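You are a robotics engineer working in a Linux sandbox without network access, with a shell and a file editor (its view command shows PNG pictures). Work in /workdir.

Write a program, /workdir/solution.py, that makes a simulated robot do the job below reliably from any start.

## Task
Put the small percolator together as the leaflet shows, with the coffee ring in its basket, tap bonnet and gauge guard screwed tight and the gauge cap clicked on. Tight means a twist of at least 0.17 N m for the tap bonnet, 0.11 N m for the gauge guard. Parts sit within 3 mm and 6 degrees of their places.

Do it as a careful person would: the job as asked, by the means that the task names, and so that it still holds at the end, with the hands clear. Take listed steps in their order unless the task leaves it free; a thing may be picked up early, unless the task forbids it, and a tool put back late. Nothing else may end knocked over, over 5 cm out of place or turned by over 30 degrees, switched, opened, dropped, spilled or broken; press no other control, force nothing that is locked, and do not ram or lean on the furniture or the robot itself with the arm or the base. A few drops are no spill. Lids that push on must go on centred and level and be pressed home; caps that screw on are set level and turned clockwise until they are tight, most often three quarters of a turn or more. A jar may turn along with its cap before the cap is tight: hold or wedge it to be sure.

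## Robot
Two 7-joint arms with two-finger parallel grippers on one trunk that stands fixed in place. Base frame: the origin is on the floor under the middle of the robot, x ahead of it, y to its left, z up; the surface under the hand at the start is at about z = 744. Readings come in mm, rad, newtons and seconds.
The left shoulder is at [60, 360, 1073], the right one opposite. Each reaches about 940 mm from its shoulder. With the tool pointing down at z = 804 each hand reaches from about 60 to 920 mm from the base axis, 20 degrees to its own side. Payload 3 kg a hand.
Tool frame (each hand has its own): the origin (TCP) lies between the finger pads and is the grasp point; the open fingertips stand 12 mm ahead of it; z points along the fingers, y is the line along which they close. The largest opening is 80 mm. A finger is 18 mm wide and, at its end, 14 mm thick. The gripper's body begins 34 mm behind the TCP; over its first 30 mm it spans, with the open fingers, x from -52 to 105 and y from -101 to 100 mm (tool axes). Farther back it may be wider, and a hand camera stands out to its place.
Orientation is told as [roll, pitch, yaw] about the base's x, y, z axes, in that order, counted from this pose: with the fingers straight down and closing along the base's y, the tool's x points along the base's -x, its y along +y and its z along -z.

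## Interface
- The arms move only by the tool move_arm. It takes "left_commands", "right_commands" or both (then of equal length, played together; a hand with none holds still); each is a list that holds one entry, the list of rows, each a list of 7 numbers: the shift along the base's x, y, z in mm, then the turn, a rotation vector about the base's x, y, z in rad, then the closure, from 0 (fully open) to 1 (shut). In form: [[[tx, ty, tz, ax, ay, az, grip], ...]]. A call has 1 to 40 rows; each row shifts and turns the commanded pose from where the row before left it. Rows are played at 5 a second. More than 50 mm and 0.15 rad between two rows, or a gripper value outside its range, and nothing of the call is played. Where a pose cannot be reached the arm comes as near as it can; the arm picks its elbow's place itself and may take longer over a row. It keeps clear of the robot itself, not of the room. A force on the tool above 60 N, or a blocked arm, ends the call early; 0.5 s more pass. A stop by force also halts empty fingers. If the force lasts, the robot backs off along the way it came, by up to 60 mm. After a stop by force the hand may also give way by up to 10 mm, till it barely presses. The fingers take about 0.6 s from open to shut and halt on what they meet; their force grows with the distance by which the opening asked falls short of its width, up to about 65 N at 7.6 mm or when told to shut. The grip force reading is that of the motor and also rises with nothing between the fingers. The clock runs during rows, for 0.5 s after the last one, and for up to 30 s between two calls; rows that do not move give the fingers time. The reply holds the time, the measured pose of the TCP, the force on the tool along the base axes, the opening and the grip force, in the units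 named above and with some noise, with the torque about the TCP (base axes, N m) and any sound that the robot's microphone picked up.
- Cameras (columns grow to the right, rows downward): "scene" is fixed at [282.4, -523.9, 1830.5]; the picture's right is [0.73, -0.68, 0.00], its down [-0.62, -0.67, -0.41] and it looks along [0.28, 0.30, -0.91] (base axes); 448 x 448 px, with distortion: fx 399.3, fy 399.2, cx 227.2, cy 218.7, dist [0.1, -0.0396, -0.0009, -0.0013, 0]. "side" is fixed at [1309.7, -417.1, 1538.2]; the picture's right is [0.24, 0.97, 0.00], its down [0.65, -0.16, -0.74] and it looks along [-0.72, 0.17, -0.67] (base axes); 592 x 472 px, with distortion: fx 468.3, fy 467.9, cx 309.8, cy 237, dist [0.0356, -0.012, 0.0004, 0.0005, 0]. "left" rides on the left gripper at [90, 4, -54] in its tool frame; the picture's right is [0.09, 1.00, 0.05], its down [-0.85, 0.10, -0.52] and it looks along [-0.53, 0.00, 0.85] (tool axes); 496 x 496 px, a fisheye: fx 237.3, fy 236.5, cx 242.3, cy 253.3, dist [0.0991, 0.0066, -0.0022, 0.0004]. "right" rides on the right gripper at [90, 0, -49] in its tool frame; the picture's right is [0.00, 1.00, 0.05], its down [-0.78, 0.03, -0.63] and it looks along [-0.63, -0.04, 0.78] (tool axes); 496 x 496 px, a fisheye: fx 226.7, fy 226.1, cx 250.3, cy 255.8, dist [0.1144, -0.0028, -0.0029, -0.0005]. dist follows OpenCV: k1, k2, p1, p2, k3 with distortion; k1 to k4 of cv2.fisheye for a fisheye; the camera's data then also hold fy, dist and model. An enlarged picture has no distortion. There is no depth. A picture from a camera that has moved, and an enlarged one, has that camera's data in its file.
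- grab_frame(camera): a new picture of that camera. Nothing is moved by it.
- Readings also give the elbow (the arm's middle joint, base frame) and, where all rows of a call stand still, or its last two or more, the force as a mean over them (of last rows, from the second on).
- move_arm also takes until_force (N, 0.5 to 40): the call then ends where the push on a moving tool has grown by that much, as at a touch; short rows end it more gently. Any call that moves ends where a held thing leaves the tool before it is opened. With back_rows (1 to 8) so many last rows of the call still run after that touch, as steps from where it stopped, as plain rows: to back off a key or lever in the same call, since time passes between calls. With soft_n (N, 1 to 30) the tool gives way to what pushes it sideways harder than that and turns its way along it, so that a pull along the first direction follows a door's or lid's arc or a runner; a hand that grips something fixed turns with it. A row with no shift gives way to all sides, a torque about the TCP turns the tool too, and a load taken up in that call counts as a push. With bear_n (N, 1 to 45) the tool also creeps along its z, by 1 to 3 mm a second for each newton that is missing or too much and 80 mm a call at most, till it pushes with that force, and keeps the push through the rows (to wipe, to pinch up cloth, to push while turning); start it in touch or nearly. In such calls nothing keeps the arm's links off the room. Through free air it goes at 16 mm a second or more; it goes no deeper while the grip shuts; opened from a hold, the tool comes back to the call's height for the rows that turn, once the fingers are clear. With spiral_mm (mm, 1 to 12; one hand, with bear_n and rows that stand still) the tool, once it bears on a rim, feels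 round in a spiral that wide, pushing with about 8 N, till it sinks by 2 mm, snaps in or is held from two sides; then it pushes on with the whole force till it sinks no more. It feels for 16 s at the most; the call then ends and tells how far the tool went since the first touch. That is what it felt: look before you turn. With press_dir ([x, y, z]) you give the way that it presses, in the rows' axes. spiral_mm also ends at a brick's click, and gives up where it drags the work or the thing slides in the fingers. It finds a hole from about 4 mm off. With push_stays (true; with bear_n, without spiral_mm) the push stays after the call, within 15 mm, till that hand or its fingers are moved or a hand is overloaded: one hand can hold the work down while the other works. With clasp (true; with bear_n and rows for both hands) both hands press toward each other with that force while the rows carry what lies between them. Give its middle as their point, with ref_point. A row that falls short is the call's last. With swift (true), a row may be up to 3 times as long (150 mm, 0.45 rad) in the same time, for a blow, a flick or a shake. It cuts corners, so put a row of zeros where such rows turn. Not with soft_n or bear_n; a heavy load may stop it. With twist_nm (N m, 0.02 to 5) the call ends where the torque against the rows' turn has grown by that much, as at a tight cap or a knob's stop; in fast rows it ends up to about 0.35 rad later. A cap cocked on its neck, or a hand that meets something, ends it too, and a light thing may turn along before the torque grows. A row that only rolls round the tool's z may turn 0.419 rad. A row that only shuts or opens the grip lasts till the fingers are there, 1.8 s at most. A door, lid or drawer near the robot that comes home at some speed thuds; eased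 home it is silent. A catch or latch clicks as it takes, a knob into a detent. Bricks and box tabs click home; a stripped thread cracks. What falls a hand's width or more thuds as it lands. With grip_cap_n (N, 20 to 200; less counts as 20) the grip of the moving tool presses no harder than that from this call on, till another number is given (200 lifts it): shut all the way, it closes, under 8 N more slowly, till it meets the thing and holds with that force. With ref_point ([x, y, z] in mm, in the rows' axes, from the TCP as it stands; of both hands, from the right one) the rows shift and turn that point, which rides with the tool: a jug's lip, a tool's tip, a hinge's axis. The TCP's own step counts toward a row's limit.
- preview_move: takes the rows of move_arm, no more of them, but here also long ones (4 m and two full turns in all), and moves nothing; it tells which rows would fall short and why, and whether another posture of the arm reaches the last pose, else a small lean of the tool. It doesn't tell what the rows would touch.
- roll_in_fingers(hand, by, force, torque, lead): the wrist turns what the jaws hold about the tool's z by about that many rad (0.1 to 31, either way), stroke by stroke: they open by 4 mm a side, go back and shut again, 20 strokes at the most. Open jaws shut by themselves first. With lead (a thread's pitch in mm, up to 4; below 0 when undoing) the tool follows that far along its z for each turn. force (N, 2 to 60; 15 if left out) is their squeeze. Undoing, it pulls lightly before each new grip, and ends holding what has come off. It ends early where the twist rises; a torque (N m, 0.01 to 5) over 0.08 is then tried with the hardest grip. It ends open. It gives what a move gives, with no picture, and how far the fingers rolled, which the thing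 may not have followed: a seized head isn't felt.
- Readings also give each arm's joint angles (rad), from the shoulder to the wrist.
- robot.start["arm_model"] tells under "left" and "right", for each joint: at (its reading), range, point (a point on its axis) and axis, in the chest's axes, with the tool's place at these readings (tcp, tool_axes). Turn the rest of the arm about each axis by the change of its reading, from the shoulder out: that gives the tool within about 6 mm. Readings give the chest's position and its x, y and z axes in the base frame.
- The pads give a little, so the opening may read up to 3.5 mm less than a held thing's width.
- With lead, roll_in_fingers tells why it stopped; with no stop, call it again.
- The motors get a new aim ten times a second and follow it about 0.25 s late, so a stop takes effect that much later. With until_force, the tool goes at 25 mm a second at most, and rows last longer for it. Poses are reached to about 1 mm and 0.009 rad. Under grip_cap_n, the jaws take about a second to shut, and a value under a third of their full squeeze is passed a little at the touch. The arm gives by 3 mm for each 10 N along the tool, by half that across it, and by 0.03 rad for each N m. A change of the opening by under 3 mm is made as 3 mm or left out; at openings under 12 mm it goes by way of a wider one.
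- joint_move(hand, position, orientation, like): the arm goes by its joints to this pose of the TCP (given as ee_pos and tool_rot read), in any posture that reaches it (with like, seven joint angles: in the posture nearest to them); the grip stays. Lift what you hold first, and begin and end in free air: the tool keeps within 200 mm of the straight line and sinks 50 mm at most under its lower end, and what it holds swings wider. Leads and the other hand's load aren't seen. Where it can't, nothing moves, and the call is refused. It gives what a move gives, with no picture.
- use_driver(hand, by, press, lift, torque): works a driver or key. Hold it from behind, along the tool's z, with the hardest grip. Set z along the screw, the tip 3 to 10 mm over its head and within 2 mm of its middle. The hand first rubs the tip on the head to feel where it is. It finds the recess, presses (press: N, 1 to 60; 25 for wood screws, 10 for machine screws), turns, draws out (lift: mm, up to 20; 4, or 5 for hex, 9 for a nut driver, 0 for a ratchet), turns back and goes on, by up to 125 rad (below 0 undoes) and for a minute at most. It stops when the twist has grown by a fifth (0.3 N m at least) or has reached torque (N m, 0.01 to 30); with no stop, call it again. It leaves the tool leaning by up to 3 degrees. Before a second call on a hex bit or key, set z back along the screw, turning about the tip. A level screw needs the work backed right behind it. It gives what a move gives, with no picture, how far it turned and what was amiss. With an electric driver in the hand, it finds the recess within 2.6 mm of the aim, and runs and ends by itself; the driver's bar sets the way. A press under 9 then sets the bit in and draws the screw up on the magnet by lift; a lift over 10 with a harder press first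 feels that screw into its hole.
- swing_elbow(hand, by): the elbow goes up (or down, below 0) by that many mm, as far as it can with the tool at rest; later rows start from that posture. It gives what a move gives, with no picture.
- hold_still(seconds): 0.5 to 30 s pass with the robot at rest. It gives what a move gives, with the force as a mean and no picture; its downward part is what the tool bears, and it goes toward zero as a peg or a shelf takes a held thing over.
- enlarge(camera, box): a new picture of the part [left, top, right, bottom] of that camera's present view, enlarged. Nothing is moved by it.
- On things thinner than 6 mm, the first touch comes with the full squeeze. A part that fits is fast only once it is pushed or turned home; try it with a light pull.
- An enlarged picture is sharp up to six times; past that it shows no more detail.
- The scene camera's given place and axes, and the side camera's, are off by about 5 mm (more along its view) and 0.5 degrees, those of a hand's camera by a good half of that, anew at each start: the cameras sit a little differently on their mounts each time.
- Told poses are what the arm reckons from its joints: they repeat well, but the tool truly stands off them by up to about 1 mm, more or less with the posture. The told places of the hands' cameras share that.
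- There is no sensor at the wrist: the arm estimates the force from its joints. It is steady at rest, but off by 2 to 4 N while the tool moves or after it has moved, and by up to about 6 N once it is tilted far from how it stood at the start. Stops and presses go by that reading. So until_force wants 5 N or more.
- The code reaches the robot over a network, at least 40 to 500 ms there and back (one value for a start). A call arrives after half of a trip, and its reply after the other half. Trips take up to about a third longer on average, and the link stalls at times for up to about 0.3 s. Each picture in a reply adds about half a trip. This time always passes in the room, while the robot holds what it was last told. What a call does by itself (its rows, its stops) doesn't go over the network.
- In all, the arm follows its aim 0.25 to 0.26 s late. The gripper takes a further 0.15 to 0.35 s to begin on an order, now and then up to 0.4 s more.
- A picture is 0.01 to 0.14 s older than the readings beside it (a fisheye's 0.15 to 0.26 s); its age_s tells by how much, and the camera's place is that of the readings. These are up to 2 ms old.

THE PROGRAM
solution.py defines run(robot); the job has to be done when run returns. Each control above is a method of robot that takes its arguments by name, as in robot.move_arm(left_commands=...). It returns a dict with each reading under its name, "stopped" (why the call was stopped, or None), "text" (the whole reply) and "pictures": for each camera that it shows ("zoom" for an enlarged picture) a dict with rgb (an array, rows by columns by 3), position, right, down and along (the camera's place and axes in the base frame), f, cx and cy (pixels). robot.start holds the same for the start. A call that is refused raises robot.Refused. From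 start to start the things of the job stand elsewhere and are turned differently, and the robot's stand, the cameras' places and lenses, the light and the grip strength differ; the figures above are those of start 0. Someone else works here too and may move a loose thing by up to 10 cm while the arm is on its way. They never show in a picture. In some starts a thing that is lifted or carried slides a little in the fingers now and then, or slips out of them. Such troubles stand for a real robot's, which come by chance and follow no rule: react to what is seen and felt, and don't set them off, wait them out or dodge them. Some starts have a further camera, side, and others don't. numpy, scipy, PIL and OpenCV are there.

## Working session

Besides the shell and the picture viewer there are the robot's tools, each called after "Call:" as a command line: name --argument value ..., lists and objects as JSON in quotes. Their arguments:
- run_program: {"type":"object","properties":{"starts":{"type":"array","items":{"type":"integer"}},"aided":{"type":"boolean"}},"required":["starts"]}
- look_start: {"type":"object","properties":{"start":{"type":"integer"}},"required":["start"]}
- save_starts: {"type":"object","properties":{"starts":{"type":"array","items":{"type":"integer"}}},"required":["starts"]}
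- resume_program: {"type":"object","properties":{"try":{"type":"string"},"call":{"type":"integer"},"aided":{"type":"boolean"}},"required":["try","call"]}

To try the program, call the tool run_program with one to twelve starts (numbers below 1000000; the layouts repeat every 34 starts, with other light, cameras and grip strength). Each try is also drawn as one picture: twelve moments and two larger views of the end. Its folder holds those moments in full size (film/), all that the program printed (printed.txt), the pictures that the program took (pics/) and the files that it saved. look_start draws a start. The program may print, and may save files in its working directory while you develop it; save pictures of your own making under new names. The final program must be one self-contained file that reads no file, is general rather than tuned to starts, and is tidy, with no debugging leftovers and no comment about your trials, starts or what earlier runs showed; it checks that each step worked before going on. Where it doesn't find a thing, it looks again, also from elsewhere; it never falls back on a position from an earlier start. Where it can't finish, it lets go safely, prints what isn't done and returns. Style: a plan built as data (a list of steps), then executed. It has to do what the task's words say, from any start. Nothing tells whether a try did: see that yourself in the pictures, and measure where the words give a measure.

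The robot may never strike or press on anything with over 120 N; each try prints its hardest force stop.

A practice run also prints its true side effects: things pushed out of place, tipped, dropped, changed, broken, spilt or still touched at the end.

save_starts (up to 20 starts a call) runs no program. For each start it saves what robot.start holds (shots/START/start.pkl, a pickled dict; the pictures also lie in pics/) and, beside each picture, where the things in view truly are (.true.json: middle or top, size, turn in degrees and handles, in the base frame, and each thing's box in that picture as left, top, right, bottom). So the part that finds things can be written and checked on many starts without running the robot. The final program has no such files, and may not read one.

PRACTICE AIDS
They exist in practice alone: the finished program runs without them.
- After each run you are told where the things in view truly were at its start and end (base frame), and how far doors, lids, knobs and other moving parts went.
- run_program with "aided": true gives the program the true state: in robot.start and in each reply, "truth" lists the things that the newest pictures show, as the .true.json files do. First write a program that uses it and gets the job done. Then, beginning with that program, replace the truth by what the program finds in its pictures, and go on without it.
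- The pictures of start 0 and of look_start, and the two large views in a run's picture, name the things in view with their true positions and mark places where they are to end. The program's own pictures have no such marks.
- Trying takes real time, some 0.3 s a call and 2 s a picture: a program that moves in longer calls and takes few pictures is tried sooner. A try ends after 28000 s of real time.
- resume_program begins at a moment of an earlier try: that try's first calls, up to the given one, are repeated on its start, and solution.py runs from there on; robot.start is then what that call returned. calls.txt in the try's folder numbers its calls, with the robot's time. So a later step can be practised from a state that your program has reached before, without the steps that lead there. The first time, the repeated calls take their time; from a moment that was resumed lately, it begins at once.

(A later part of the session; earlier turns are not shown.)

```bash
cd /workdir && ls && wc -l dev/*.py && cat mk.sh && cat dev/j_job.py
```

```text
__pycache__
cal1.pkl
cal1.py
cal2.pkl
cal2.py
ck.py
dbg.py
dev
dev_old1
dev_old2
dev_old3
dev_old4
dev_old5
dev_old6
dims.py
ed.py
hl.sh
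lg.sh
lib.py
mk.sh
mkworlds.py
mont.py
o1.txt
o2.txt
pics
rect.py
rg.py
rs.py
rs.sh
rt.py
runs
shots
sm.sh
solution.py
start0
t1.py
t10.py
t11.py
t12.py
t13.py
t14.py
t15.py
t16.py
t17.py
t18.py
t19.py
t2.py
t20.py
t21.py
t22.py
t23.py
t24.py
t25.py
t26.py
t27.py
t28.py
t29.py
t3.py
t30.py
t31.py
t32.py
t33.py
t34.py
t35.py
t36.py
t37.py
t4.py
t5.py
t6.py
t7.py
t8.py
t9.py
tq.py
tr.py
tsk.py
ty.py
ty2.py
v
worlds.pkl
   142 dev/a_geom.py
    75 dev/b_kin.py
    46 dev/base0.py
    47 dev/c_parts.py
   185 dev/c_shapes.py
    58 dev/c_shapes_old.py
    90 dev/c_things.py
    27 dev/d_hand.py
   218 dev/d_vision.py
    16 dev/e1.py
    51 dev/e2.py
    17 dev/e3.py
    13 dev/e4.py
    26 dev/e5.py
    40 dev/e6.py
   160 dev/e_plan.py
   191 dev/f_arm.py
    98 dev/g_exp.py
   154 dev/g_scene.py
   117 dev/h_exp.py
   197 dev/h_planner.py
   164 dev/i_scout.py
   497 dev/j_job.py
    18 dev/x1.py
    40 dev/x2.py
     1 dev/x3.py
     1 dev/x4.py
    45 dev/xe.py
    12 dev/xr.py
     2 dev/xv.py
    77 dev/z_debug.py
  2825 total
cd /workdir/dev
F="a_geom.py b_kin.py c_shapes.py c_things.py c_parts.py d_vision.py d_hand.py e_plan.py g_scene.py h_planner.py f_arm.py i_scout.py j_job.py"
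if [ "$1" = final ]; then cat $F | grep -v '#D$' > ../solution.py; else cat $F z_debug.py "$@" > ../solution.py; fi
python -c "import ast;ast.parse(open('../solution.py').read())" && wc -l ../solution.py; python -m pyflakes ../solution.py 2>/dev/null | head
# ---------------------------------------------------------------- the job

THREAD = rad(1050)  # so far the bonnet and the guard turn freely
PIVOT = 10 * UP     # about this point of it the seat cup can lean in the tap


class Job(Scout):
    def __init__(self, robot):
        super().__init__(robot)
        self.turned = dict.fromkeys(PARTS, 0.0)

    def approach(self, part):
        """Brings a hand right over the part, looking on the way; tells the move that it is to make."""
        scene, ready, sought = self.scene, None, set()
        for attempt in range(8):
            if part.name not in scene.poses and not self.find(part.name, scene.last[part.name], SHOVE + 60):
                raise DeadEnd(f"the {part.name} was not found")
            move = self.planner.move(part)
            if not move and scene.at_seat(part, scene.poses[part.name]):
                raise DeadEnd(f"the {part.name} does not sit right and cannot be reached")
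            if not move:
                scene.forget(part.name)
                raise Trouble(f"neither hand can bring the {part.name} to its place")
            hand, take = move.hand, move.take
            D.log(" plan", hand.side, "direct" if move.direct else "RELAY", np.degrees(take.angles).round(), np.degrees(move.put.angles).round(), move.cost)  #D
            if hand is ready and hand.offset(take) < 10:
                return move
            ready, planned = None, scene.cloud(part.name).mean(0)
            low = max(scene.cloud(part.name)[:, 2].max() + 32, scene.table + 80, take.p[2] + 35)
            if abs(hand.gap - part.width - part.play) > 2:
                hand.open(part.width + part.play)
            for height in [scene.table + CLEAR] * int(low < scene.table + CLEAR - 30) + [low]:
                self.travel(hand, take.shifted((height - take.p[2]) * UP))
                if not self.review(hand, take.p, sought):
                    break
            else:
                hand.first_view = hand.zoom(scene.cloud(part.name))
                if not scene.refine(part.name, [hand.first_view], 4, FAINT):
                    scene.forget(part.name)
                    continue
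                ready, shift = hand, scene.cloud(part.name).mean(0) - planned
                if attempt > 1 and norm(shift) < 2:
                    return replace(move, take=take.shifted(shift))
        raise Trouble(f"no hand got over the {part.name}")

    def square_up(self, hand, part, middle):
        """Turns the open hand round a ring till it faces a flat of its wall, where the fingers shut farthest.

        Held at a corner, the ring jams on the inner finger and falls askew."""
        within, yaws, gaps = hand.aim.shifted(-middle), vec(-3, -1, 1, 3) * pi / 4 / part.flats, []
        for yaw in yaws:
            hand.go(upright(middle, yaw) @ within)
            hand.shut(GRIP)
            gaps.append(hand.gap)
            hand.open(part.width + RELEASE + 2)
        hand.go(upright(middle, np.angle(-np.exp(1j * part.flats * yaws) @ gaps) / part.flats) @ within)
        hand.zoom(middle + circle(50, 0)); D.log("  FACING", (D.T.get("coffee filter ring", {}).get("yaw", np.nan) - np.degrees(hand.stance.yaw)) % 30 - 15, gaps)  #D

    def take(self, part, move):
        """Goes down and grips the part; tells where it was seen just before."""
        hand, scene, pose = move.hand, self.scene, self.scene.poses[part.name]
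        above = move.take.shifted((hand.aim.p[2] - move.take.p[2] - 8) * UP).pose
        hand.play(line(hand.aim, above, 5) + line(above, move.take.pose, 5), until_force=TOUCH)
        if hand.pose.p[2] > move.take.p[2] + 5:
            raise Trouble(f"the hand met something over the {part.name}")
        things, views = scene.things(part.name), [hand.first_view, hand.zoom(scene.cloud(part.name))]
        fit = Fitting(part.shape, pose, views, (1.5, 1.5, 1.5) + (0.03 * fallen(pose),) * 3, things).solve(2.5)
        D.fit("at", part.name, fit, pose, views[1].tool)  #D
        if scene.fit(part.name, fit.pose, views[1:], 1).match < FAINT:
            scene.forget(part.name)
            raise Trouble(f"the {part.name} was not where the hand came down")
        grasp = pose.into(move.take.p)[2] * UP
        miss = (move.take.p - hand.pose.p + fit.pose.out(grasp) - pose.out(grasp)) * (1, 1, 0)
        if norm(miss) > 1.5:
            hand.shift(miss, 2, until_force=TOUCH)
        if part.flats:
            self.square_up(hand, part, fit.pose.p)
        hand.shut(GRIP)
        held = hand.pose.inverse() @ fit.pose
        hand.part, hand.held = part, held.shifted(vec(0, -held.out(grasp)[1] - part.aside, 0))
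        scene.forget(part.name)
        D.log("  shut gap", hand.gap, "miss", miss)  #D
        try:
            hand.feel() if scene.at_seat(part, pose) else hand.refit(things, 0.5)
        except Trouble:
            self.let_go(hand)
            raise
        return fit.pose

    def let_go(self, hand):
        """Opens the fingers and draws them up clear of the part; if it clings to one, they go back and open wider."""
        scene, part, pose, low = self.scene, hand.part, hand.pose @ hand.held, hand.pose
        hand.part = None
        scene.note(part.name, pose)
        clear = max(scene.cloud(part.name)[:, 2].max() + 32, low.p[2] + 25)
        for play in (RELEASE, 22, 38):
            if play > RELEASE:
                hand.go(low, 3, until_force=TOUCH)
            hand.open(part.width + play)
            hand.shift((clear - hand.aim.p[2]) * UP, 12)
            if not hand.trails(part, pose, scene.things(part.name)):
                return

    def set_down(self, hand, planned=None):
        """Sets the held part on a free spot, as near as may be to the planned stance."""
        part, scene = hand.part, self.scene
        spots = scene.free_spots(part)
        for height in (45, 30):
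            stances = self.planner.rests(hand, part, hand.held, scene.relief(), spots)
            if not stances:
                raise Trouble(f"there is no free spot for the {part.name}")
            planned = min(stances, key=lambda stance: stance.cost + (planned is not None and stance.distance(planned)))
            self.travel(hand, planned.shifted(height * UP))
            with suppress(Trouble):
                hand.refit(scene.things(), 1.5)
        hand.play(line(hand.aim, planned.shifted(5 * UP).pose, 5)
                  + line(planned.shifted(5 * UP).pose, planned.shifted(-1.5 * UP).pose, 1.3), until_force=TOUCH)
        self.let_go(hand)

    def fit_pot(self, part, views, reaches, pinned=False):
        """Finds the pot anew, most exactly at the part's seat, or if pinned just how it is turned about that.

        Tells False if it is missing from these views."""
        scene, fit = self.scene, best_of([])
        guess = scene.poses[POT].shifted((scene.table - scene.poses[POT].p[2]) / 2 * UP)
        for reach in reaches:
            doubt = (0.3, 0.3, 0.5, 0, 0, 0.01 * reach) if pinned else (0.7 * reach, 0.7 * reach, 1.0, 0, 0, 0.005 * reach)
            fit = Fitting(SHAPES[POT], guess, views, doubt, scene.things(POT), scene.seat(part, part.entry)).solve(reach)
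            D.fit("pot", POT, fit, scene.poses[POT], views[-1].tool, part.seat + part.entry * UP)  #D
            near = norm(fit.pose.out(part.seat) - guess.out(part.seat)) < 2.5
            if fit.match > (FAINT if near else 0.42) and (near or fit.sight > 0.1):
                scene.note(POT, fit.pose)
                return True
        return fit.sight < 0.1

    def mouth(self, part, views):
        """Where the part enters what it goes onto."""
        scene = self.scene
        if part.onto == POT:
            return scene.seat(part, part.entry).p
        onto, pose = PARTS[part.onto], scene.poses[part.onto]
        doubt = (2, 2, 0.8, 0.004, 0.004, 0) if onto.thread else (0.6, 0.6, 0.8, 0.012, 0.012, 0)
        fit = Fitting(onto.shape, pose, views, doubt, scene.things(onto.name), pose).solve(4)
        D.fit("onto", onto.name, fit, pose, views[-1].tool, (part.entry - onto.home) * UP)  #D
        if fit.match > FAINT:
            scene.note_with_pot(onto.name, fit.pose) if onto.thread else scene.note(onto.name, fit.pose)
        elif onto.thread:
            raise PotGone(f"the {onto.name} is not where it was")
        return scene.poses[onto.name].out((part.entry - onto.home) * UP)

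    def hover(self, hand):
        """The stance in which the held part hangs over its seat, and how far it can go down from there."""
        part = hand.part
        puts = self.planner.puts(hand, part, hand.held, self.planner.room(part))
        for put in sorted(puts, key=lambda put: put.cost + min(2, hand.offset(put) / 20) + hand.offset(put) / 900):
            depth = self.scene.seat(part, part.entry + HOVER).p[2] - (put.pose @ hand.held).p[2]
            hover = put.shifted(depth * UP)
            if hand.offset(hover) < 10 or self.way(hand, hand.stance, hover):
                return hover, depth
        raise Trouble(f"the {part.name} cannot reach its place as it lies in the fingers")

    def line_up(self, hand):
        """Holds the part over its seat and looks at both; tells where it enters and how low its foot can go."""
        part, scene, wide = hand.part, self.scene, hand.part.shape.radius > 40
        hover, _ = self.hover(hand)
        steps = [(part.shape.radius + 8) * level(hover.yaw + swing) for swing in (0, 0.6, -0.6, 1.2, -1.2) if wide]
        asides = [hover.shifted(step + 42 * UP) for step in steps]
        self.travel(hand, next((aside for aside in asides if self.planner.fits(hand, aside)), hover.shifted(42 * UP)))
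        around = scene.seat(part, part.entry).out(np.r_[circle(24, 0), circle(24, -40)])
        hand.refit(scene.things(), 1.2)
        views = [hand.past_part(view) for view in (hand.frame(), hand.zoom(around, 60 * wide + 5))]
        if not self.fit_pot(part, views, (4, 10, 25)):
            raise PotGone("the pot is not where it was")
        hover, depth = self.hover(hand)
        self.travel(hand, hover)
        near = hand.zoom(np.r_[around, (hand.pose @ hand.held).out(part.shape.cloud)], 20 * wide + 4)
        hand.refit(scene.things(), 0.8, near)
        views = views[not wide:] + [hand.past_part(near)]
        self.fit_pot(part, views, (2,))
        mouth = self.mouth(part, views)
        return mouth, mouth[2] + HOVER - depth

    def lower(self, hand, mouth, floor):
        """Lowers the held part upright through the mouth; tells the height of its foot in the pot."""
        part, scene = hand.part, self.scene
        base = mouth[2] - part.entry
        floor += np.interp(floor - base - part.rest, (0.4, 0.6, 8), (-2.5, 0, 1))
        R = attitude(vec(hand.stance.yaw, *righting(hand.held)))
        centre = scene.seat(part, 0).p if part.onto == "pump stem" else mouth
        heights = [mouth[2] + HOVER] * 2
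        while heights[-1] > floor:
            slow = heights[-1] > mouth[2] - 22 or heights[-1] < max(floor, base + part.inside * part.push) + 12
            heights.append(max(floor, heights[-1] - (1.5 if slow else 5)))
        shares = np.interp(heights, (mouth[2] - 45, mouth[2] - 15), (1, 0))
        poses = [Pose(vec(*(mouth + share * (centre - mouth))[:2], height) - R @ hand.held.p, R)
                 for share, height in zip(shares, heights)]
        hand.play(line(hand.aim, poses[0], 3) + poses[1:], until_force=TOUCH)
        D.log("  lowered to", (hand.pose @ hand.held).p[2] - base, "floor", floor - base, "off", ((hand.pose @ hand.held).p - mouth)[:2], "F", hand.reading("ft_force"))  #D
        hand.refit(scene.things(), 0.6)
        D.truly(part)  #D
        return (hand.pose @ hand.held).p[2] - base

    def twist_in(self, hand):
        """Works the held part home by turning it to and fro; a straight push would tip the pot."""
        part, foot, (low, high) = hand.part, (hand.pose @ hand.held).p, self.planner.leeway(hand)
        depth, within = foot[2] - self.scene.seat(part, part.home - 3).p[2], hand.aim.shifted(-foot)
        yaws = np.r_[span(0, high, 0.135), span(high, low, 0.135), span(low, 0, 0.135)][1:]
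        count = ceil(depth / (4.4 * (high - low))) * len(yaws)
        hand.play([upright(foot - depth * min(1, k / count) * UP, yaws[k % len(yaws)]) @ within
                   for k in range(count + len(yaws))], until_force=13)
        D.log("  twisted", (hand.pose @ hand.held).out(32 * UP), "to", (hand.pose @ hand.held).p[2] - self.scene.poses[POT].p[2], "F", hand.reading("ft_force"), "gap", hand.gap); hand.zoom((hand.pose @ hand.held).out(part.shape.cloud), 20); D.truly(part)  #D

    def press(self, hand):
        """Presses the held part, harder as long as it is not home, till it clicks or sinks no more."""
        part, force, before = hand.part, 18, np.inf
        for _ in range(7):
            hand.bear(force)
            short = (hand.pose @ hand.held).p[2] - self.scene.seat(part, part.home).p[2]
            D.log("  pressed", force, "short", short, "F", hand.reading("ft_force"), "gap", hand.gap)  #D
            if hand.clicked if part.click else short < 2.5 and before - short < 0.8:
                break
            before, force = short, min(force + 9 * (part.click or short > 0.5 or force < 20), 51)
        hand.shift((hand.pose.p[2] - hand.aim.p[2] - 1) * UP, 3)

    @contextmanager
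    def pot_held(self, hand):
        """Has the other hand hold the pot down by the lid's knob meanwhile; tells whether it can."""
        other = self.hands[hand is self.hands[0]]
        for hold in self.planner.holds(hand, [hand.stance])[0][:6]:
            self.park(other)
            way = self.way(other, other.stance, hold)
            if way and apart(bulk(other.chain, way), bulk(hand.chain, [hand.stance])).min() > 40:
                break
        else:
            yield False
            return
        try:
            other.open(0)
            D.log("  HOLD", other.side, np.degrees(hold.angles), apart(bulk(other.chain, way), bulk(hand.chain, [hand.stance])).min())  #D
            other.follow(way)
            other.shift(-18 * UP, 1.3, until_force=TOUCH)
            other.bear(36, push_stays=True)
            D.log("  holds", other.pose.p - hold.p, other.reading("ft_force"))  #D
            yield True
        finally:
            D.log("  held", D.last[other.side + "_ft_force"], D.last[other.side + "_ee_pos"] - hold.p)  #D
            other.shift(50 * UP, 5)
            self.park(other)

    def seat(self, hand, seen=None):
        """Lets go of a part that has found its way in, after bringing it home if it takes a push.

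        A rubber part that was seen to lean is righted first."""
        part, pose = hand.part, hand.pose @ hand.held
        if part.soft:
            with self.pot_held(hand) as held:
                hand.shut(FIRM_GRIP)
                if seen:
                    hand.go(Pose(seen.out(PIVOT), turn(np.cross(pose.axis, UP))) @ hand.aim.shifted(-pose.out(PIVOT)), 0.7)
                self.press(hand) if held else self.twist_in(hand)
        elif part.push:
            self.press(hand)
        self.let_go(hand)

    def insert(self, hand):
        part = hand.part
        for peck in ((0, 0), (-1.1, 0), (1.1, 0), (0, -0.9), (0, 0.9), (-2.2, 0), (2.2, 0)):
            mouth, floor = self.line_up(hand)
            height = self.lower(hand, upright(mouth, hand.stance.yaw).out(vec(*peck, 0)), floor)
            if height < part.inside:
                return self.seat(hand)
            D.log("  BLOCKED", height)  #D
            hand.shift((part.entry + HOVER - height) * UP, 6)
        raise Trouble(f"the {part.name} did not go in")

    def inspect(self, hand, part, height):
        """Looks from where the hand is, and in doubt from higher up, whether the part sits at this height."""
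        scene, shape, views = self.scene, part.shape, []
        doubt = (3, 3, 0.6) if part.aside else (0.6, 0.6, 2.5)
        for rise in (0, 45):
            if rise:
                hand.shift(rise * UP)
            cloud = scene.seat(part, height).out(np.r_[shape.cloud, circle(22, -40), circle(22, part.entry - height)])
            views += [hand.zoom(cloud)] + ([hand.frame()] if part.seat is AXIS else [])
            scene.note(part.name, scene.seat(part, height))
            self.mouth(part, views) if part.onto == "gauge guard" else self.fit_pot(part, views, (2,))
            seat = scene.seat(part, height)
            fit = best_of(Fitting(shape, seat @ upright(lift * UP, 2 * pi * k / shape.spins), views,
                                  doubt + (0.015, 0.015, 0.4 * (shape.spins > 1)), scene.things(part.name)).solve(4)
                          for lift in span(0, (part.entry - height) * bool(rise), 9) for k in range(shape.spins))
            off = seat.into(fit.pose.out(shape.middle)) - shape.middle
            off[2] = max(off[2], off[2] / 3)  # a part cannot sink below its seat
            D.fit("inspect", part.name, fit, seat); D.log("  off", off, np.degrees(fit.pose.lean)); D.truly(part)  #D
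            if fit.match > (FAINT if rise else 0.42) and norm(off) < (part.slack if rise else 2.8) and fit.pose.lean < rad(5.5):
                scene.note(part.name, fit.pose)
                if norm(off) > 3:
                    print(f"Not quite done: the {part.name} lies {norm(off):.0f} mm off its place, out of the fingers' reach.")
                return True
        if fit.match > SEEN:
            scene.note(part.name, fit.pose)
        else:
            scene.forget(part.name)
        return False

    def recover(self):
        """Gets both hands empty and up into free air."""
        for hand in self.hands:
            if part := hand.part:
                self.scene.last[part.name] = hand.pose.p
                hand.play([hand.aim] * 3)
                if hand.gap < EMPTY:
                    hand.part = None
                elif self.scene.depth(part, hand.pose @ hand.held) < part.inside:
                    self.let_go(hand)
            if hand.aim.p[2] < self.scene.table + HIGH - 40:
                hand.shift(40 * UP, 10)
            if hand.part:
                self.set_down(hand)

    def fit(self, name):
        """Takes a part to its seat, trying anew till it is seen to sit there."""
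        part, scene, reason, tries = PARTS[name], self.scene, "it did not sit right", 0
        self.planner.failed.clear()
        for hand in self.hands:
            hand.clicked = False
        for _ in range(10):
            try:
                self.recover() if any(hand.part for hand in self.hands) else None
                move = self.approach(part)
                hand, wedged = move.hand, scene.wedged(part)
                seen = self.take(part, move)
                if wedged:
                    self.seat(hand, seen)
                else:
                    hand.follow([hand.stance.shifted(height * UP) for height in (4, 10, 18, 30)])
                    if not move.direct:
                        self.set_down(hand, move.put)
                        continue
                    self.insert(hand)
                tries += 1
                if self.inspect(hand, part, part.rest) and (
                        any(hand.clicked for hand in self.hands) if part.click
                        else not part.push or tries > 2 or scene.depth(part) < part.home + 1.8):
                    return scene.seated.append(name)
                D.log("  NOT SEATED")  #D
            except DeadEnd:
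                raise
            except Trouble as trouble:
                reason = trouble
                D.log("  TROUBLE", trouble)  #D
                self.planner.failed += [hand.stance for hand in self.hands]
                with suppress(Trouble):
                    self.recover()
                if isinstance(trouble, PotGone):
                    self.find_pot([], SHOVE)
        raise DeadEnd(reason)

    def plumb(self, name):
        """Looks from above whether a part that can lean in its seat stands straight, and straightens it if not."""
        part, scene, tried = PARTS[name], self.scene, []
        for limit in np.radians([3, 4, 5, 5.5]):
            views = [self.visit(scene.poses[name].p, CLEAR + 50, tried).zoom(scene.cloud(name), 12)]
            self.fit_pot(part, views, (3,))
            seat = scene.seat(part, part.home)
            fit = Fitting(part.shape, seat, views, (0.2, 0.2, 0.4, 0.06, 0.06, 0), scene.things(name), seat.shifted(PIVOT)).solve(4)
            D.fit("plumb", name, fit, seat); D.truly(part)  #D
            if fit.match > FAINT:
                scene.note(name, fit.pose)
                if fit.pose.lean < limit:
                    return
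                with suppress(Trouble):
                    move = self.approach(part)
                    self.seat(move.hand, self.take(part, move))
                self.recover()
                scene.note(name, seat)
                tried.clear()
        print(f"Not quite done: the {name} is not seen to stand straight.")

    def centre(self, hand, part, views):
        """Looks where a part on its thread stands now; the pot has gone with it, and may have turned."""
        scene, pose, spins = self.scene, self.scene.poses[part.name], part.shape.spins
        views.append(hand.zoom(scene.cloud(part.name)))
        fit = best_of(Fitting(part.shape, upright(pose.p, 2 * pi * k / spins), views[-2:], (2, 2, 1, 0, 0, 0.3 * (spins > 1)),
                              scene.things(part.name)).solve(4) for k in range(spins))
        D.fit("centre", part.name, fit, pose, hand.pose, part.bite * UP); D.truly(part)  #D
        if fit.match < FAINT:
            raise Trouble(f"the {part.name} is not seen on its thread")
        scene.note_with_pot(part.name, fit.pose)
        if norm((fit.pose.p - pose.p)[:2]) > 1.2 or len(views) == 1 and self.turned[part.name] > THREAD:
            self.fit_pot(part, [hand.frame()], (12,), pinned=True)
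            scene.note(part.name, fit.pose)

    def turn_on(self, part, twist):
        """Turns a part by long and light strokes, at last by short and firm ones.

        It is tight once it has twice borne well over this twist, or has borne that and dragged the pot round."""
        scene, views = self.scene, []
        hand, stance, sweep = self.planner.sweep(part)
        within, clear = scene.seat(part, part.home).inverse() @ stance.pose, (part.shape.height - part.bite + 25) * UP

        def arc(first, last, step):
            foot = Pose(scene.poses[part.name].p, scene.poses[POT].R)
            return [foot @ upright(AXIS, -yaw) @ within for yaw in span(first, last, step)]

        hand.open(part.width + part.play - 2)
        self.travel(hand, stance.shifted(clear + part.thread * UP))
        self.centre(hand, part, views)
        hand.go(arc(0, 0, 1)[0], 5, until_force=TOUCH)
        if hand.pose.p[2] > arc(0, 0, 1)[0].p[2] + 5:
            raise Trouble(f"the hand met something over the {part.name}")
        self.centre(hand, part, views)
        grip, borne, felt = 28, 0, 0.0
        for count in range(ceil(THREAD / sweep) + 28):
            left = THREAD - self.turned[part.name]
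            light = left > rad(15) and felt < 0.12
            angle = min(sweep, left if light else rad(15 if felt < 0.12 else 7))
            stroke = arc(0, angle, 0.14 if light else 0.05)
            hand.shut(LIGHT_GRIP if light else grip, stroke[1:] + stroke[-1:] * 2)
            loaded, pushed, gripped = hand.reading("ft_torque")[2], hand.reading("ft_force"), hand.gap > part.width - 5
            hand.open(part.width + part.play - 2)
            felt = (loaded - hand.reading("ft_torque")[2]) * gripped
            D.log("  stroke", round(np.degrees(angle)), "grip", grip * (not light), "F", pushed - hand.reading("ft_force"), "T", loaded, "twist", felt)  #D
            self.turned[part.name] += angle * gripped
            pot, look = scene.poses[POT], count % 3 == 0 or not light or norm((pushed - hand.reading("ft_force"))[:2]) > 3
            if look:
                self.centre(hand, part, views := [])
            dragged = heading(pot.R[:, 0] @ scene.poses[POT].R) > rad(3.5)
            borne += int(felt > twist + 0.1) + int(dragged and felt > twist)
            if borne >= 2 and not light:
                hand.shift(clear, 12)
                self.centre(hand, part, [])
                return hand
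            grip = min(grip + 6 * (0.1 < felt < twist + 0.13), 50)
            back = arc(angle, 0, 0.145)
            hand.play(line(hand.aim, back[0], 5) + back[1:])
            if look and light:
                self.centre(hand, part, views)
                hand.go(arc(0, 0, 1)[0])
        raise DeadEnd(f"the {part.name} did not get tight")

    def screw(self, name, twist):
        """Screws a part tight, and makes sure that it sits at its place then."""
        part, reason = PARTS[name], "it did not screw down"
        for _ in range(3):
            try:
                if self.inspect(self.turn_on(part, twist), part, part.home):
                    return
            except DeadEnd:
                raise
            except Trouble as trouble:
                reason = trouble
                D.log("  TROUBLE", trouble)  #D
                self.recover()
            self.scene.note(name, self.scene.seat(part, np.interp(self.turned[name], (0, THREAD), (part.rest, part.home))))
            self.find_pot([], 40)
        raise DeadEnd(reason)

    def withdraw(self):
        """Lets go safely and takes both hands clear."""
        with suppress(Trouble):
            self.recover()
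        for hand in self.hands:
            with suppress(Trouble):
                self.park(hand)


PLAN = [
    ("survey",),
    ("fit", "pump stem"),
    ("fit", "stem spring"),
    ("fit", "basket"),
    ("fit", "coffee ring"),
    ("fit", "spreader plate"),
    ("fit", "lid"),
    ("fit", "seat cup"),
    ("plumb", "seat cup"),
    ("fit", "tap spring"),
    ("fit", "bonnet"),
    ("screw", "bonnet", 0.17),
    ("fit", "gauge guard"),
    ("screw", "gauge guard", 0.11),
    ("fit", "sight tube"),
    ("fit", "gauge cap"),
]


def run(robot):
    robot = D.wrap(robot)  #D
    job = Job(robot)
    for index, (action, *details) in enumerate(PLAN):
        try:
            D.log("STEP", action, *details); D.dump(job, PLAN[index])  #D
            getattr(job, action)(*details)
        except Trouble as trouble:
            print(f"Stopped: {trouble}. Not done: " + ", ".join(" ".join(step[:2]) for step in PLAN[index:]))
            break
    job.withdraw()
```

```bash
cd /workdir && cat dev/f_arm.py dev/i_scout.py
```

```text
# ---------------------------------------------------------------- the hands

LIGHT_GRIP, GRIP, FIRM_GRIP, TOUCH = 20, 25, 55, 6.5  # N
GIVE = 0.58  # the arm gives by so many mm for each N


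class Arm:
    def __init__(self, robot, side):
        self.robot, self.side, self.reply = robot, side, robot.start
        self.chain, self.aim, self.settled = Chain(robot.start, side), self.pose, True
        self.closure, self.clicked = 1 - min(self.gap, WIDEST) / WIDEST, False

    def reading(self, name):
        return np.array(self.reply[f"{self.side}_{name}"], float)

    @property
    def pose(self):
        axes = Rotation.from_euler("xyz", self.reading("tool_rot")).as_matrix() @ TOOL_DOWN
        return Pose(self.reading("ee_pos"), axes)

    @property
    def stance(self):
        return stance_of(self.aim)

    @property
    def joints(self):
        return self.reading("joint angles")[None]

    @property
    def gap(self):
        return float(self.reading("finger_gap"))

    def offset(self, stance):
        """How far the hand is from being right over or under this stance, turns counted in."""
        return norm((stance.p - self.aim.p)[:2]) + 100 * norm((stance.pose.R - self.aim.R).ravel())

    def ask(self, control, **arguments):
        try:
            reply = getattr(self.robot, control)(**arguments)
        except self.robot.Refused as refusal:
            raise Trouble(f"{control} was refused: {refusal}") from None
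        self.clicked |= bool(re.search("heard:.*(snap|click)", reply["text"]))
        return reply

    def act(self, control, **arguments):
        self.reply, self.settled = self.ask(control, **arguments), False
        D.acted(self, control, arguments)  #D

    def play(self, poses, **options):
        """Goes through the poses, a row each; tells why it stopped early, or None."""
        for first in range(0, len(poses), 40):
            chunk = poses[first:first + 40]
            rows = [[*map(float, b.p - a.p), *map(float, rotvec(b.R @ a.R.T)), self.closure]
                    for a, b in zip([self.aim] + chunk, chunk)]
            self.act("move_arm", **{f"{self.side}_commands": [rows]}, **options)
            now, moved = self.pose, norm(chunk[-1].p - self.aim.p) > 5
            miss, free = norm(now.p - chunk[-1].p), moved and norm(self.reading("ft_force")) < TOUCH
            # Rows add up, so the aim is drawn to where the hand comes to rest in free air.
            self.aim = now if self.reply["stopped"] or miss > 15 else between(chunk[-1], now, free * np.clip(miss / 4, 0.35, 1))
            if self.reply["stopped"]:
                return self.reply["stopped"]
        return None

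    def go(self, goal, step=35, **options):
        return self.play(line(self.aim, goal, step), **options)

    def shift(self, shift, step=35, **options):
        return self.go(self.aim.shifted(shift), step, **options)

    def follow(self, stances):
        """Travels along a route, and raises the elbow whenever it has sunk aside."""
        poses = [self.aim]
        for stance in stances:
            poses += line(poses[-1], stance.pose, 42)
        poses = poses[1:]
        while poses:
            if len(poses) > 4 and abs(self.joints[0, 2]) > 0.3:
                self.act("swing_elbow", hand=self.side, by=150)
            q, count = self.joints, 0
            while count < len(poses) and (count < 4 or abs(q[0, 2]) < 0.55):
                q, _ = self.chain.solve(poses[count].p[None], poses[count].R[None], q, 3)
                count += 1
            stop = self.play(poses[:count])
            if stop or norm(self.pose.p - poses[count - 1].p) > 10:
                raise Trouble(f"the {self.side} arm was held up on its way ({stop})")
            poses = poses[count:]

    def bear(self, force, **options):
        """Presses straight down with this force."""
        self.play([self.aim] * 9, bear_n=min(force, 45), press_dir=[0, 0, -1], grip_cap_n=max(GRIP, 2.4 * force), **options)
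        if not self.reply["stopped"]:
            self.aim = self.aim.shifted((self.pose.p[2] - GIVE * self.reading("ft_force")[2] - self.aim.p[2]) * UP)
            if force > 45:
                self.shift(GIVE * (45 - force) * UP, 1)

    def open(self, gap):
        self.closure = 1 - min(gap, WIDEST) / WIDEST
        self.play([self.aim])

    def shut(self, force, then=()):
        self.closure = 1.0
        self.play([self.aim, *then], grip_cap_n=force)


class Hand(Arm):
    """An arm with its camera, and the part that it holds with that part's pose in the tool's frame."""

    def __init__(self, robot, side):
        super().__init__(robot, side)
        self.lens = View(robot.start["pictures"][side])
        self.bracket, self.mount = self.pose.inverse() @ self.lens.camera, ORIGIN
        self.part = self.held = self.first_view = None

    def shoot(self, control, name, **arguments):
        if not self.settled:
            time.sleep(0.25)  # a picture is that much older than its readings
            self.settled = True
        view = View(self.ask(control, camera=self.side, **arguments)["pictures"][name], self.mount)
        view.tool = view.camera @ (self.bracket @ self.mount).inverse()
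        view.covers = [(hand_shape(round(self.gap)), view.tool)]
        D.shot(self, view)  #D
        return view

    def frame(self):
        return self.shoot("grab_frame", self.side)

    def zoom(self, points, margin=8):
        """An enlarged view of these points and so many mm around them."""
        points = (self.pose @ self.bracket @ self.mount).into(points)
        pixels = self.lens.project(self.lens.camera.out(points))
        margin *= self.lens.focal[0] / norm(points.mean(0))
        middle = (pixels.min(0) + pixels.max(0)) / 2
        half = np.maximum(pixels.max(0) - middle + margin, 30)
        low, high = (middle - half).clip(10, self.lens.size - 70), (middle + half).clip(70, self.lens.size - 10)
        return self.shoot("enlarge", "zoom", box=[int(edge) for edge in (*low, *high)])

    def calibrate(self):
        if self.gap < WIDEST - 1:
            self.open(WIDEST)
        corners = vec(*[(x, y, z) for x in (-12, 14) for y, z in ((36, 16), (58, 16), (40, -34), (72, -34))])
        views = [self.zoom(self.pose.out(corners * (1, sign, 1)), 0) for sign in (1, -1)]
        for view in views:
            view.covers = []
        mount, match = find_mount(views, views[0].tool, round(self.gap))
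        D.log("mount", self.side, match, mount.p, np.degrees(rotvec(mount.R)))  #D
        if match > SEEN:
            self.mount = self.mount @ mount
        return match > SEEN

    def past_part(self, view):
        """The view with the held part blocking it."""
        view = copy(view)
        view.covers = view.covers + [(self.part.shape, view.tool @ self.held)]
        return view

    def feel(self):
        if not max(EMPTY, self.part.width - 7) < self.gap < self.part.width + 3:
            raise Trouble(f"the {self.part.name} is not between the fingers")

    def refit(self, things, slide, view=None):
        """Finds anew how the held part lies in the fingers; it may have slid by so much along its axis."""
        self.feel()
        part = self.part
        view = view or self.zoom((self.pose @ self.held).out(part.shape.cloud))
        tool, pose, spin = view.tool, view.tool @ self.held, 0.1 * (part.shape.spins > 1)
        about = pose @ upright(pose.into(tool.p)[2] * UP, heading(tool.R[:, 1] @ pose.R) - pi / 2)
        shape = part.shape
        if part.soft:
            pose, shapes = Pose(pose.p, about.R), [shape.squeezed(share) for share in span(0.48, 0.88, 0.04)]
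            shape = max(shapes, key=lambda one: Fitting(one, pose, [view], (0.4, 0.6, 0.3, 0.01, 0.01, 0), things, about).solve(1).match)
        fit = Fitting(shape, pose, [view], (1.2, 0.6, slide, 0.012, 0.03, spin), things, about).solve(3)
        if fit.sight < 0.3:
            return
        if fit.match < SURE:
            slid = best_of(Fitting(shape, pose, [view], (5, 1.5, 6, 0.08, 0.25, 4 * spin), things, about).solve(reach)
                           for reach in (6, 0.5 * shape.size))
            fit = slid if slid.match > max(fit.match + 0.06, 0.42) else fit
        D.fit("held", part.name, fit, pose, tool)  #D
        if fit.match < FAINT:
            raise Trouble(f"the {part.name} is not seen in the fingers")
        self.held = tool.inverse() @ fit.pose

    def trails(self, part, left, things):
        """Whether the part that was let go at this pose has come along."""
        poses = self.pose @ self.held, left
        view = self.zoom(np.concatenate([pose.out(part.shape.cloud) for pose in poses]))
        came, stayed = (Fitting(part.shape, pose, [view], (3, 3, 1.2, 0.04, 0.04, 0), things).solve(6) for pose in poses)
        D.fit("trails %.2f" % stayed.match, part.name, came, poses[0])  #D
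        return came.sight > 0.3 and came.match > max(0.45, stayed.match + 0.1)


# ---------------------------------------------------------------- getting about and looking

class Scout:
    """Moves the hands about and keeps the scene up to date."""

    def __init__(self, robot):
        self.robot, self.scene = robot, Scene(TABLE)
        self.hands = [Hand(robot, side) for side in ("left", "right")]
        self.planner = Planner(self.hands, self.scene)

    def berth(self, hand):
        """Where a hand waits out of the way."""
        bearing = 0.85 * np.sign(hand.chain.shoulder[1])
        return Stance(vec(*(hand.chain.shoulder + 400 * level(bearing))[:2], self.scene.table + HIGH), bearing)

    def way(self, hand, start, goal):
        load = load_of(hand.part, hand.held) if hand.part else finger_points(hand.gap, hand.gap)
        return route(hand.chain, self.scene.relief(), start, goal, load)

    def travel(self, hand, goal):
        way = [goal] if hand.offset(goal) < 10 else self.way(hand, hand.stance, goal)
        if not way:
            via = replace(self.berth(hand), yaw=0.0).shifted(vec(150, -hand.chain.shoulder[1], 0))
            legs = self.way(hand, hand.stance, via), self.way(hand, via, goal)
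            if not all(legs):
                raise Trouble(f"the {hand.side} hand has no free way")
            way = legs[0] + legs[1]
        other = self.hands[hand is self.hands[0]]
        if min((stance.p[1] - other.aim.p[1]) * np.sign(hand.chain.shoulder[1]) for stance in way) < 430:
            self.park(other)
        D.log("  travel", hand.side, goal.p, np.degrees(goal.angles).round())  #D
        hand.follow(way)

    def park(self, hand):
        if hand.offset(self.berth(hand)) > 30:
            way = self.way(hand, hand.stance, self.berth(hand))
            if not way:
                raise Trouble(f"the {hand.side} hand has no free way")
            hand.follow(way)

    def visit(self, point, height, tried):
        """Takes a hand to where it sees the point from a new side."""
        hand, stance = self.planner.lookout(vec(*point[:2], self.scene.table), height, tried)
        self.travel(hand, stance)
        tried.append(hand.pose.out(hand.bracket.p))
        return hand

    def survey(self):
        """Finds the pot, the trays, the leaflet and all parts."""
        scene, tried = self.scene, []
        for hand in self.hands:
            calibrated = hand.calibrate()
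            if hand.aim.p[2] < TABLE + HIGH or not calibrated:
                hand.shift(max(TABLE + HIGH - hand.aim.p[2], 30) * UP)
            calibrated or hand.calibrate()
        views = [hand.frame() for hand in self.hands]
        views += [View(picture) for name, picture in self.robot.start["pictures"].items() if name in ("scene", "side")]
        for point in ((600, 200), (600, -400), (750, -100), None):
            if scene.sketch(views):
                break
            if not point:
                raise Trouble("the pot, the trays and the leaflet were not all found")
            views.append(self.visit(point, HIGH, tried).frame())
        D.scene(scene)  #D
        pot = [hand.zoom(scene.cloud(POT), 20) for hand in self.hands]
        scene.level(pot, [scene.poses[POT]])
        for index, tray in enumerate(TRAYS):
            hand = self.visit(scene.poses[tray].p, HIGH, [])
            pot.append(hand.zoom(scene.cloud(POT)))
            sure = scene.level(pot, [scene.poses[POT]])
            frame = hand.frame()
            for name in (tray, "leaflet"):
                scene.refine(name, [frame], 10)
            self.search(hand, [name for name in PARTS if PARTS[name].tray == index], scene.poses[tray].p, 300, frame)
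            tried.append(frame.eye)
        if not sure:
            self.find_pot(pot, 20)
        for name in PARTS:
            if name not in scene.poses and not self.find(name, scene.poses[TRAYS[PARTS[name].tray]].p, 300, tried):
                raise Trouble(f"the {name} was not found")
        scene.turn_trays()
        D.scene(scene)  #D

    def find_pot(self, views, radius):
        """Seeks the pot within this radius from one side after another, till its place and its turn are sure."""
        scene, last, tried = self.scene, self.scene.poses[POT], [view.eye for view in views]
        for _ in range(4):
            views = views[-1:] + [self.visit(last.p, HIGH + 30, tried).zoom(last.out(SHAPES[POT].cloud), radius)]
            places = last.p + lattice(*[span(-radius, radius, 8)] * 2, [0])
            if scene.level(views, scan(POT_BODY, places, [ORIGIN], views, 7, 2)) and len(views) > 1:
                return
        raise DeadEnd("the pot with its tap and gauge was not found")

    def examine(self, hand, name, pose, reach=4):
        view = hand.zoom(pose.out(SHAPES[name].cloud), reach + 6)
        fit = self.scene.fit(name, pose, [view], reach, spin=True)
        D.fit("examine", name, fit, pose)  #D
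        return fit

    def spot(self, hand, name, areas):
        """Seeks a part in these (view, middle, radius), and notes it if an enlarged view bears it out."""
        scene, best, pose = self.scene, SEEN, None
        unlikely = 0.0 if PARTS[name].tippy or name in scene.last else 0.12
        for rests, handicap in ((STANDING, 0.0), (SHAPES[name].lying, unlikely)):
            if rests and best < SURE:
                fits = [scene.fit(name, guess, [view], 5) for view, middle, radius in areas
                        for guess in scene.guesses(name, [view], middle, radius, rests, 5 if len(areas) == 1 else 2)]
                for fit in sorted(fits, key=lambda fit: -fit.likeness(0.75))[:3]:
                    if fit.likeness(0.75) > 0.15 and fit.sight > 0.4 and best < SURE:
                        fit = self.examine(hand, name, fit.pose)
                        if fit.likeness(0.35) - handicap > best and fit.sight > 0.4:
                            best, pose = fit.likeness(0.35) - handicap, fit.pose
        if pose:
            scene.note(name, pose)

    def search(self, hand, names, middle, radius, frame=None):
        """Seeks these parts in a circle from where the hand is: first all of it at once, then piece by piece."""
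        middle, names = vec(*middle[:2], self.scene.table), sorted(names, key=lambda name: -SHAPES[name].size)
        pieces = [(middle + 0.7 * radius * way, 0.5 * radius) for way in [AXIS, *level(np.arange(6) * pi / 3)]]
        for circles in [[(middle, radius)]] + [pieces] * (radius > 200):
            names = [name for name in names if name not in self.scene.poses]
            areas = [(frame or hand.frame() if size > 200 else hand.zoom(at + circle(size, 20), 20), at, size)
                     for at, size in circles if names]
            for name in names:
                self.spot(hand, name, areas)

    def find(self, name, near, radius, tried=()):
        """Seeks a part from one place after another, first around the given point."""
        tried, scene = list(tried), self.scene
        around = sorted((scene.poses[thing].p for thing in (POT, *TRAYS)), key=lambda point: norm(point - near))
        D.log("FIND", name, near, radius)  #D
        for middle, size, height in ([(near, radius, CLEAR + 50), (near, 300, HIGH), (near, radius, CLEAR + 50)]
                                     + [(point, 350, HIGH) for point in around]):
            missing = [other for other in PARTS if other not in scene.poses]
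            self.search(self.visit(middle, height, tried), missing, middle, size)
            if name in scene.poses:
                return True
        return False

    def review(self, hand, point, sought):
        """Checks what stands around a point and seeks, once, what is gone; tells whether all was in its place."""
        frame, scene = hand.frame(), self.scene
        before = {name: pose for name, pose in scene.loose().items() if name not in sought}
        for tray in TRAYS:
            if norm((scene.poses[tray].p - point)[:2]) < 260:
                scene.refine(tray, [frame], 3)
        for name, pose in before.items():
            fit = scene.fit(name, pose, [frame], 3) if norm((pose.p - point)[:2]) < 260 else best_of([])
            if fit.sight > 0.6 and (fit.likeness(0.75) < SEEN or norm(fit.pose.p - pose.p) > 4):
                D.fit("suspect", name, fit, pose)  #D
                fit = self.examine(hand, name, pose)
                if fit.match > SEEN:
                    scene.note(name, fit.pose)
                elif fit.match < FAINT and fit.sight > 0.5:
                    scene.forget(name)
                    sought.add(name)
        for name, pose in before.items():
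            self.search(hand, [name], pose.p, SHOVE)
        for name, pose in before.items():
            name in scene.poses or self.find(name, pose.p, SHOVE, [frame.eye])
        return (norm(hand.pose.p - frame.tool.p) < 2
                and all(name in scene.poses and norm(scene.poses[name].p - pose.p) < 6 for name, pose in before.items()))
```

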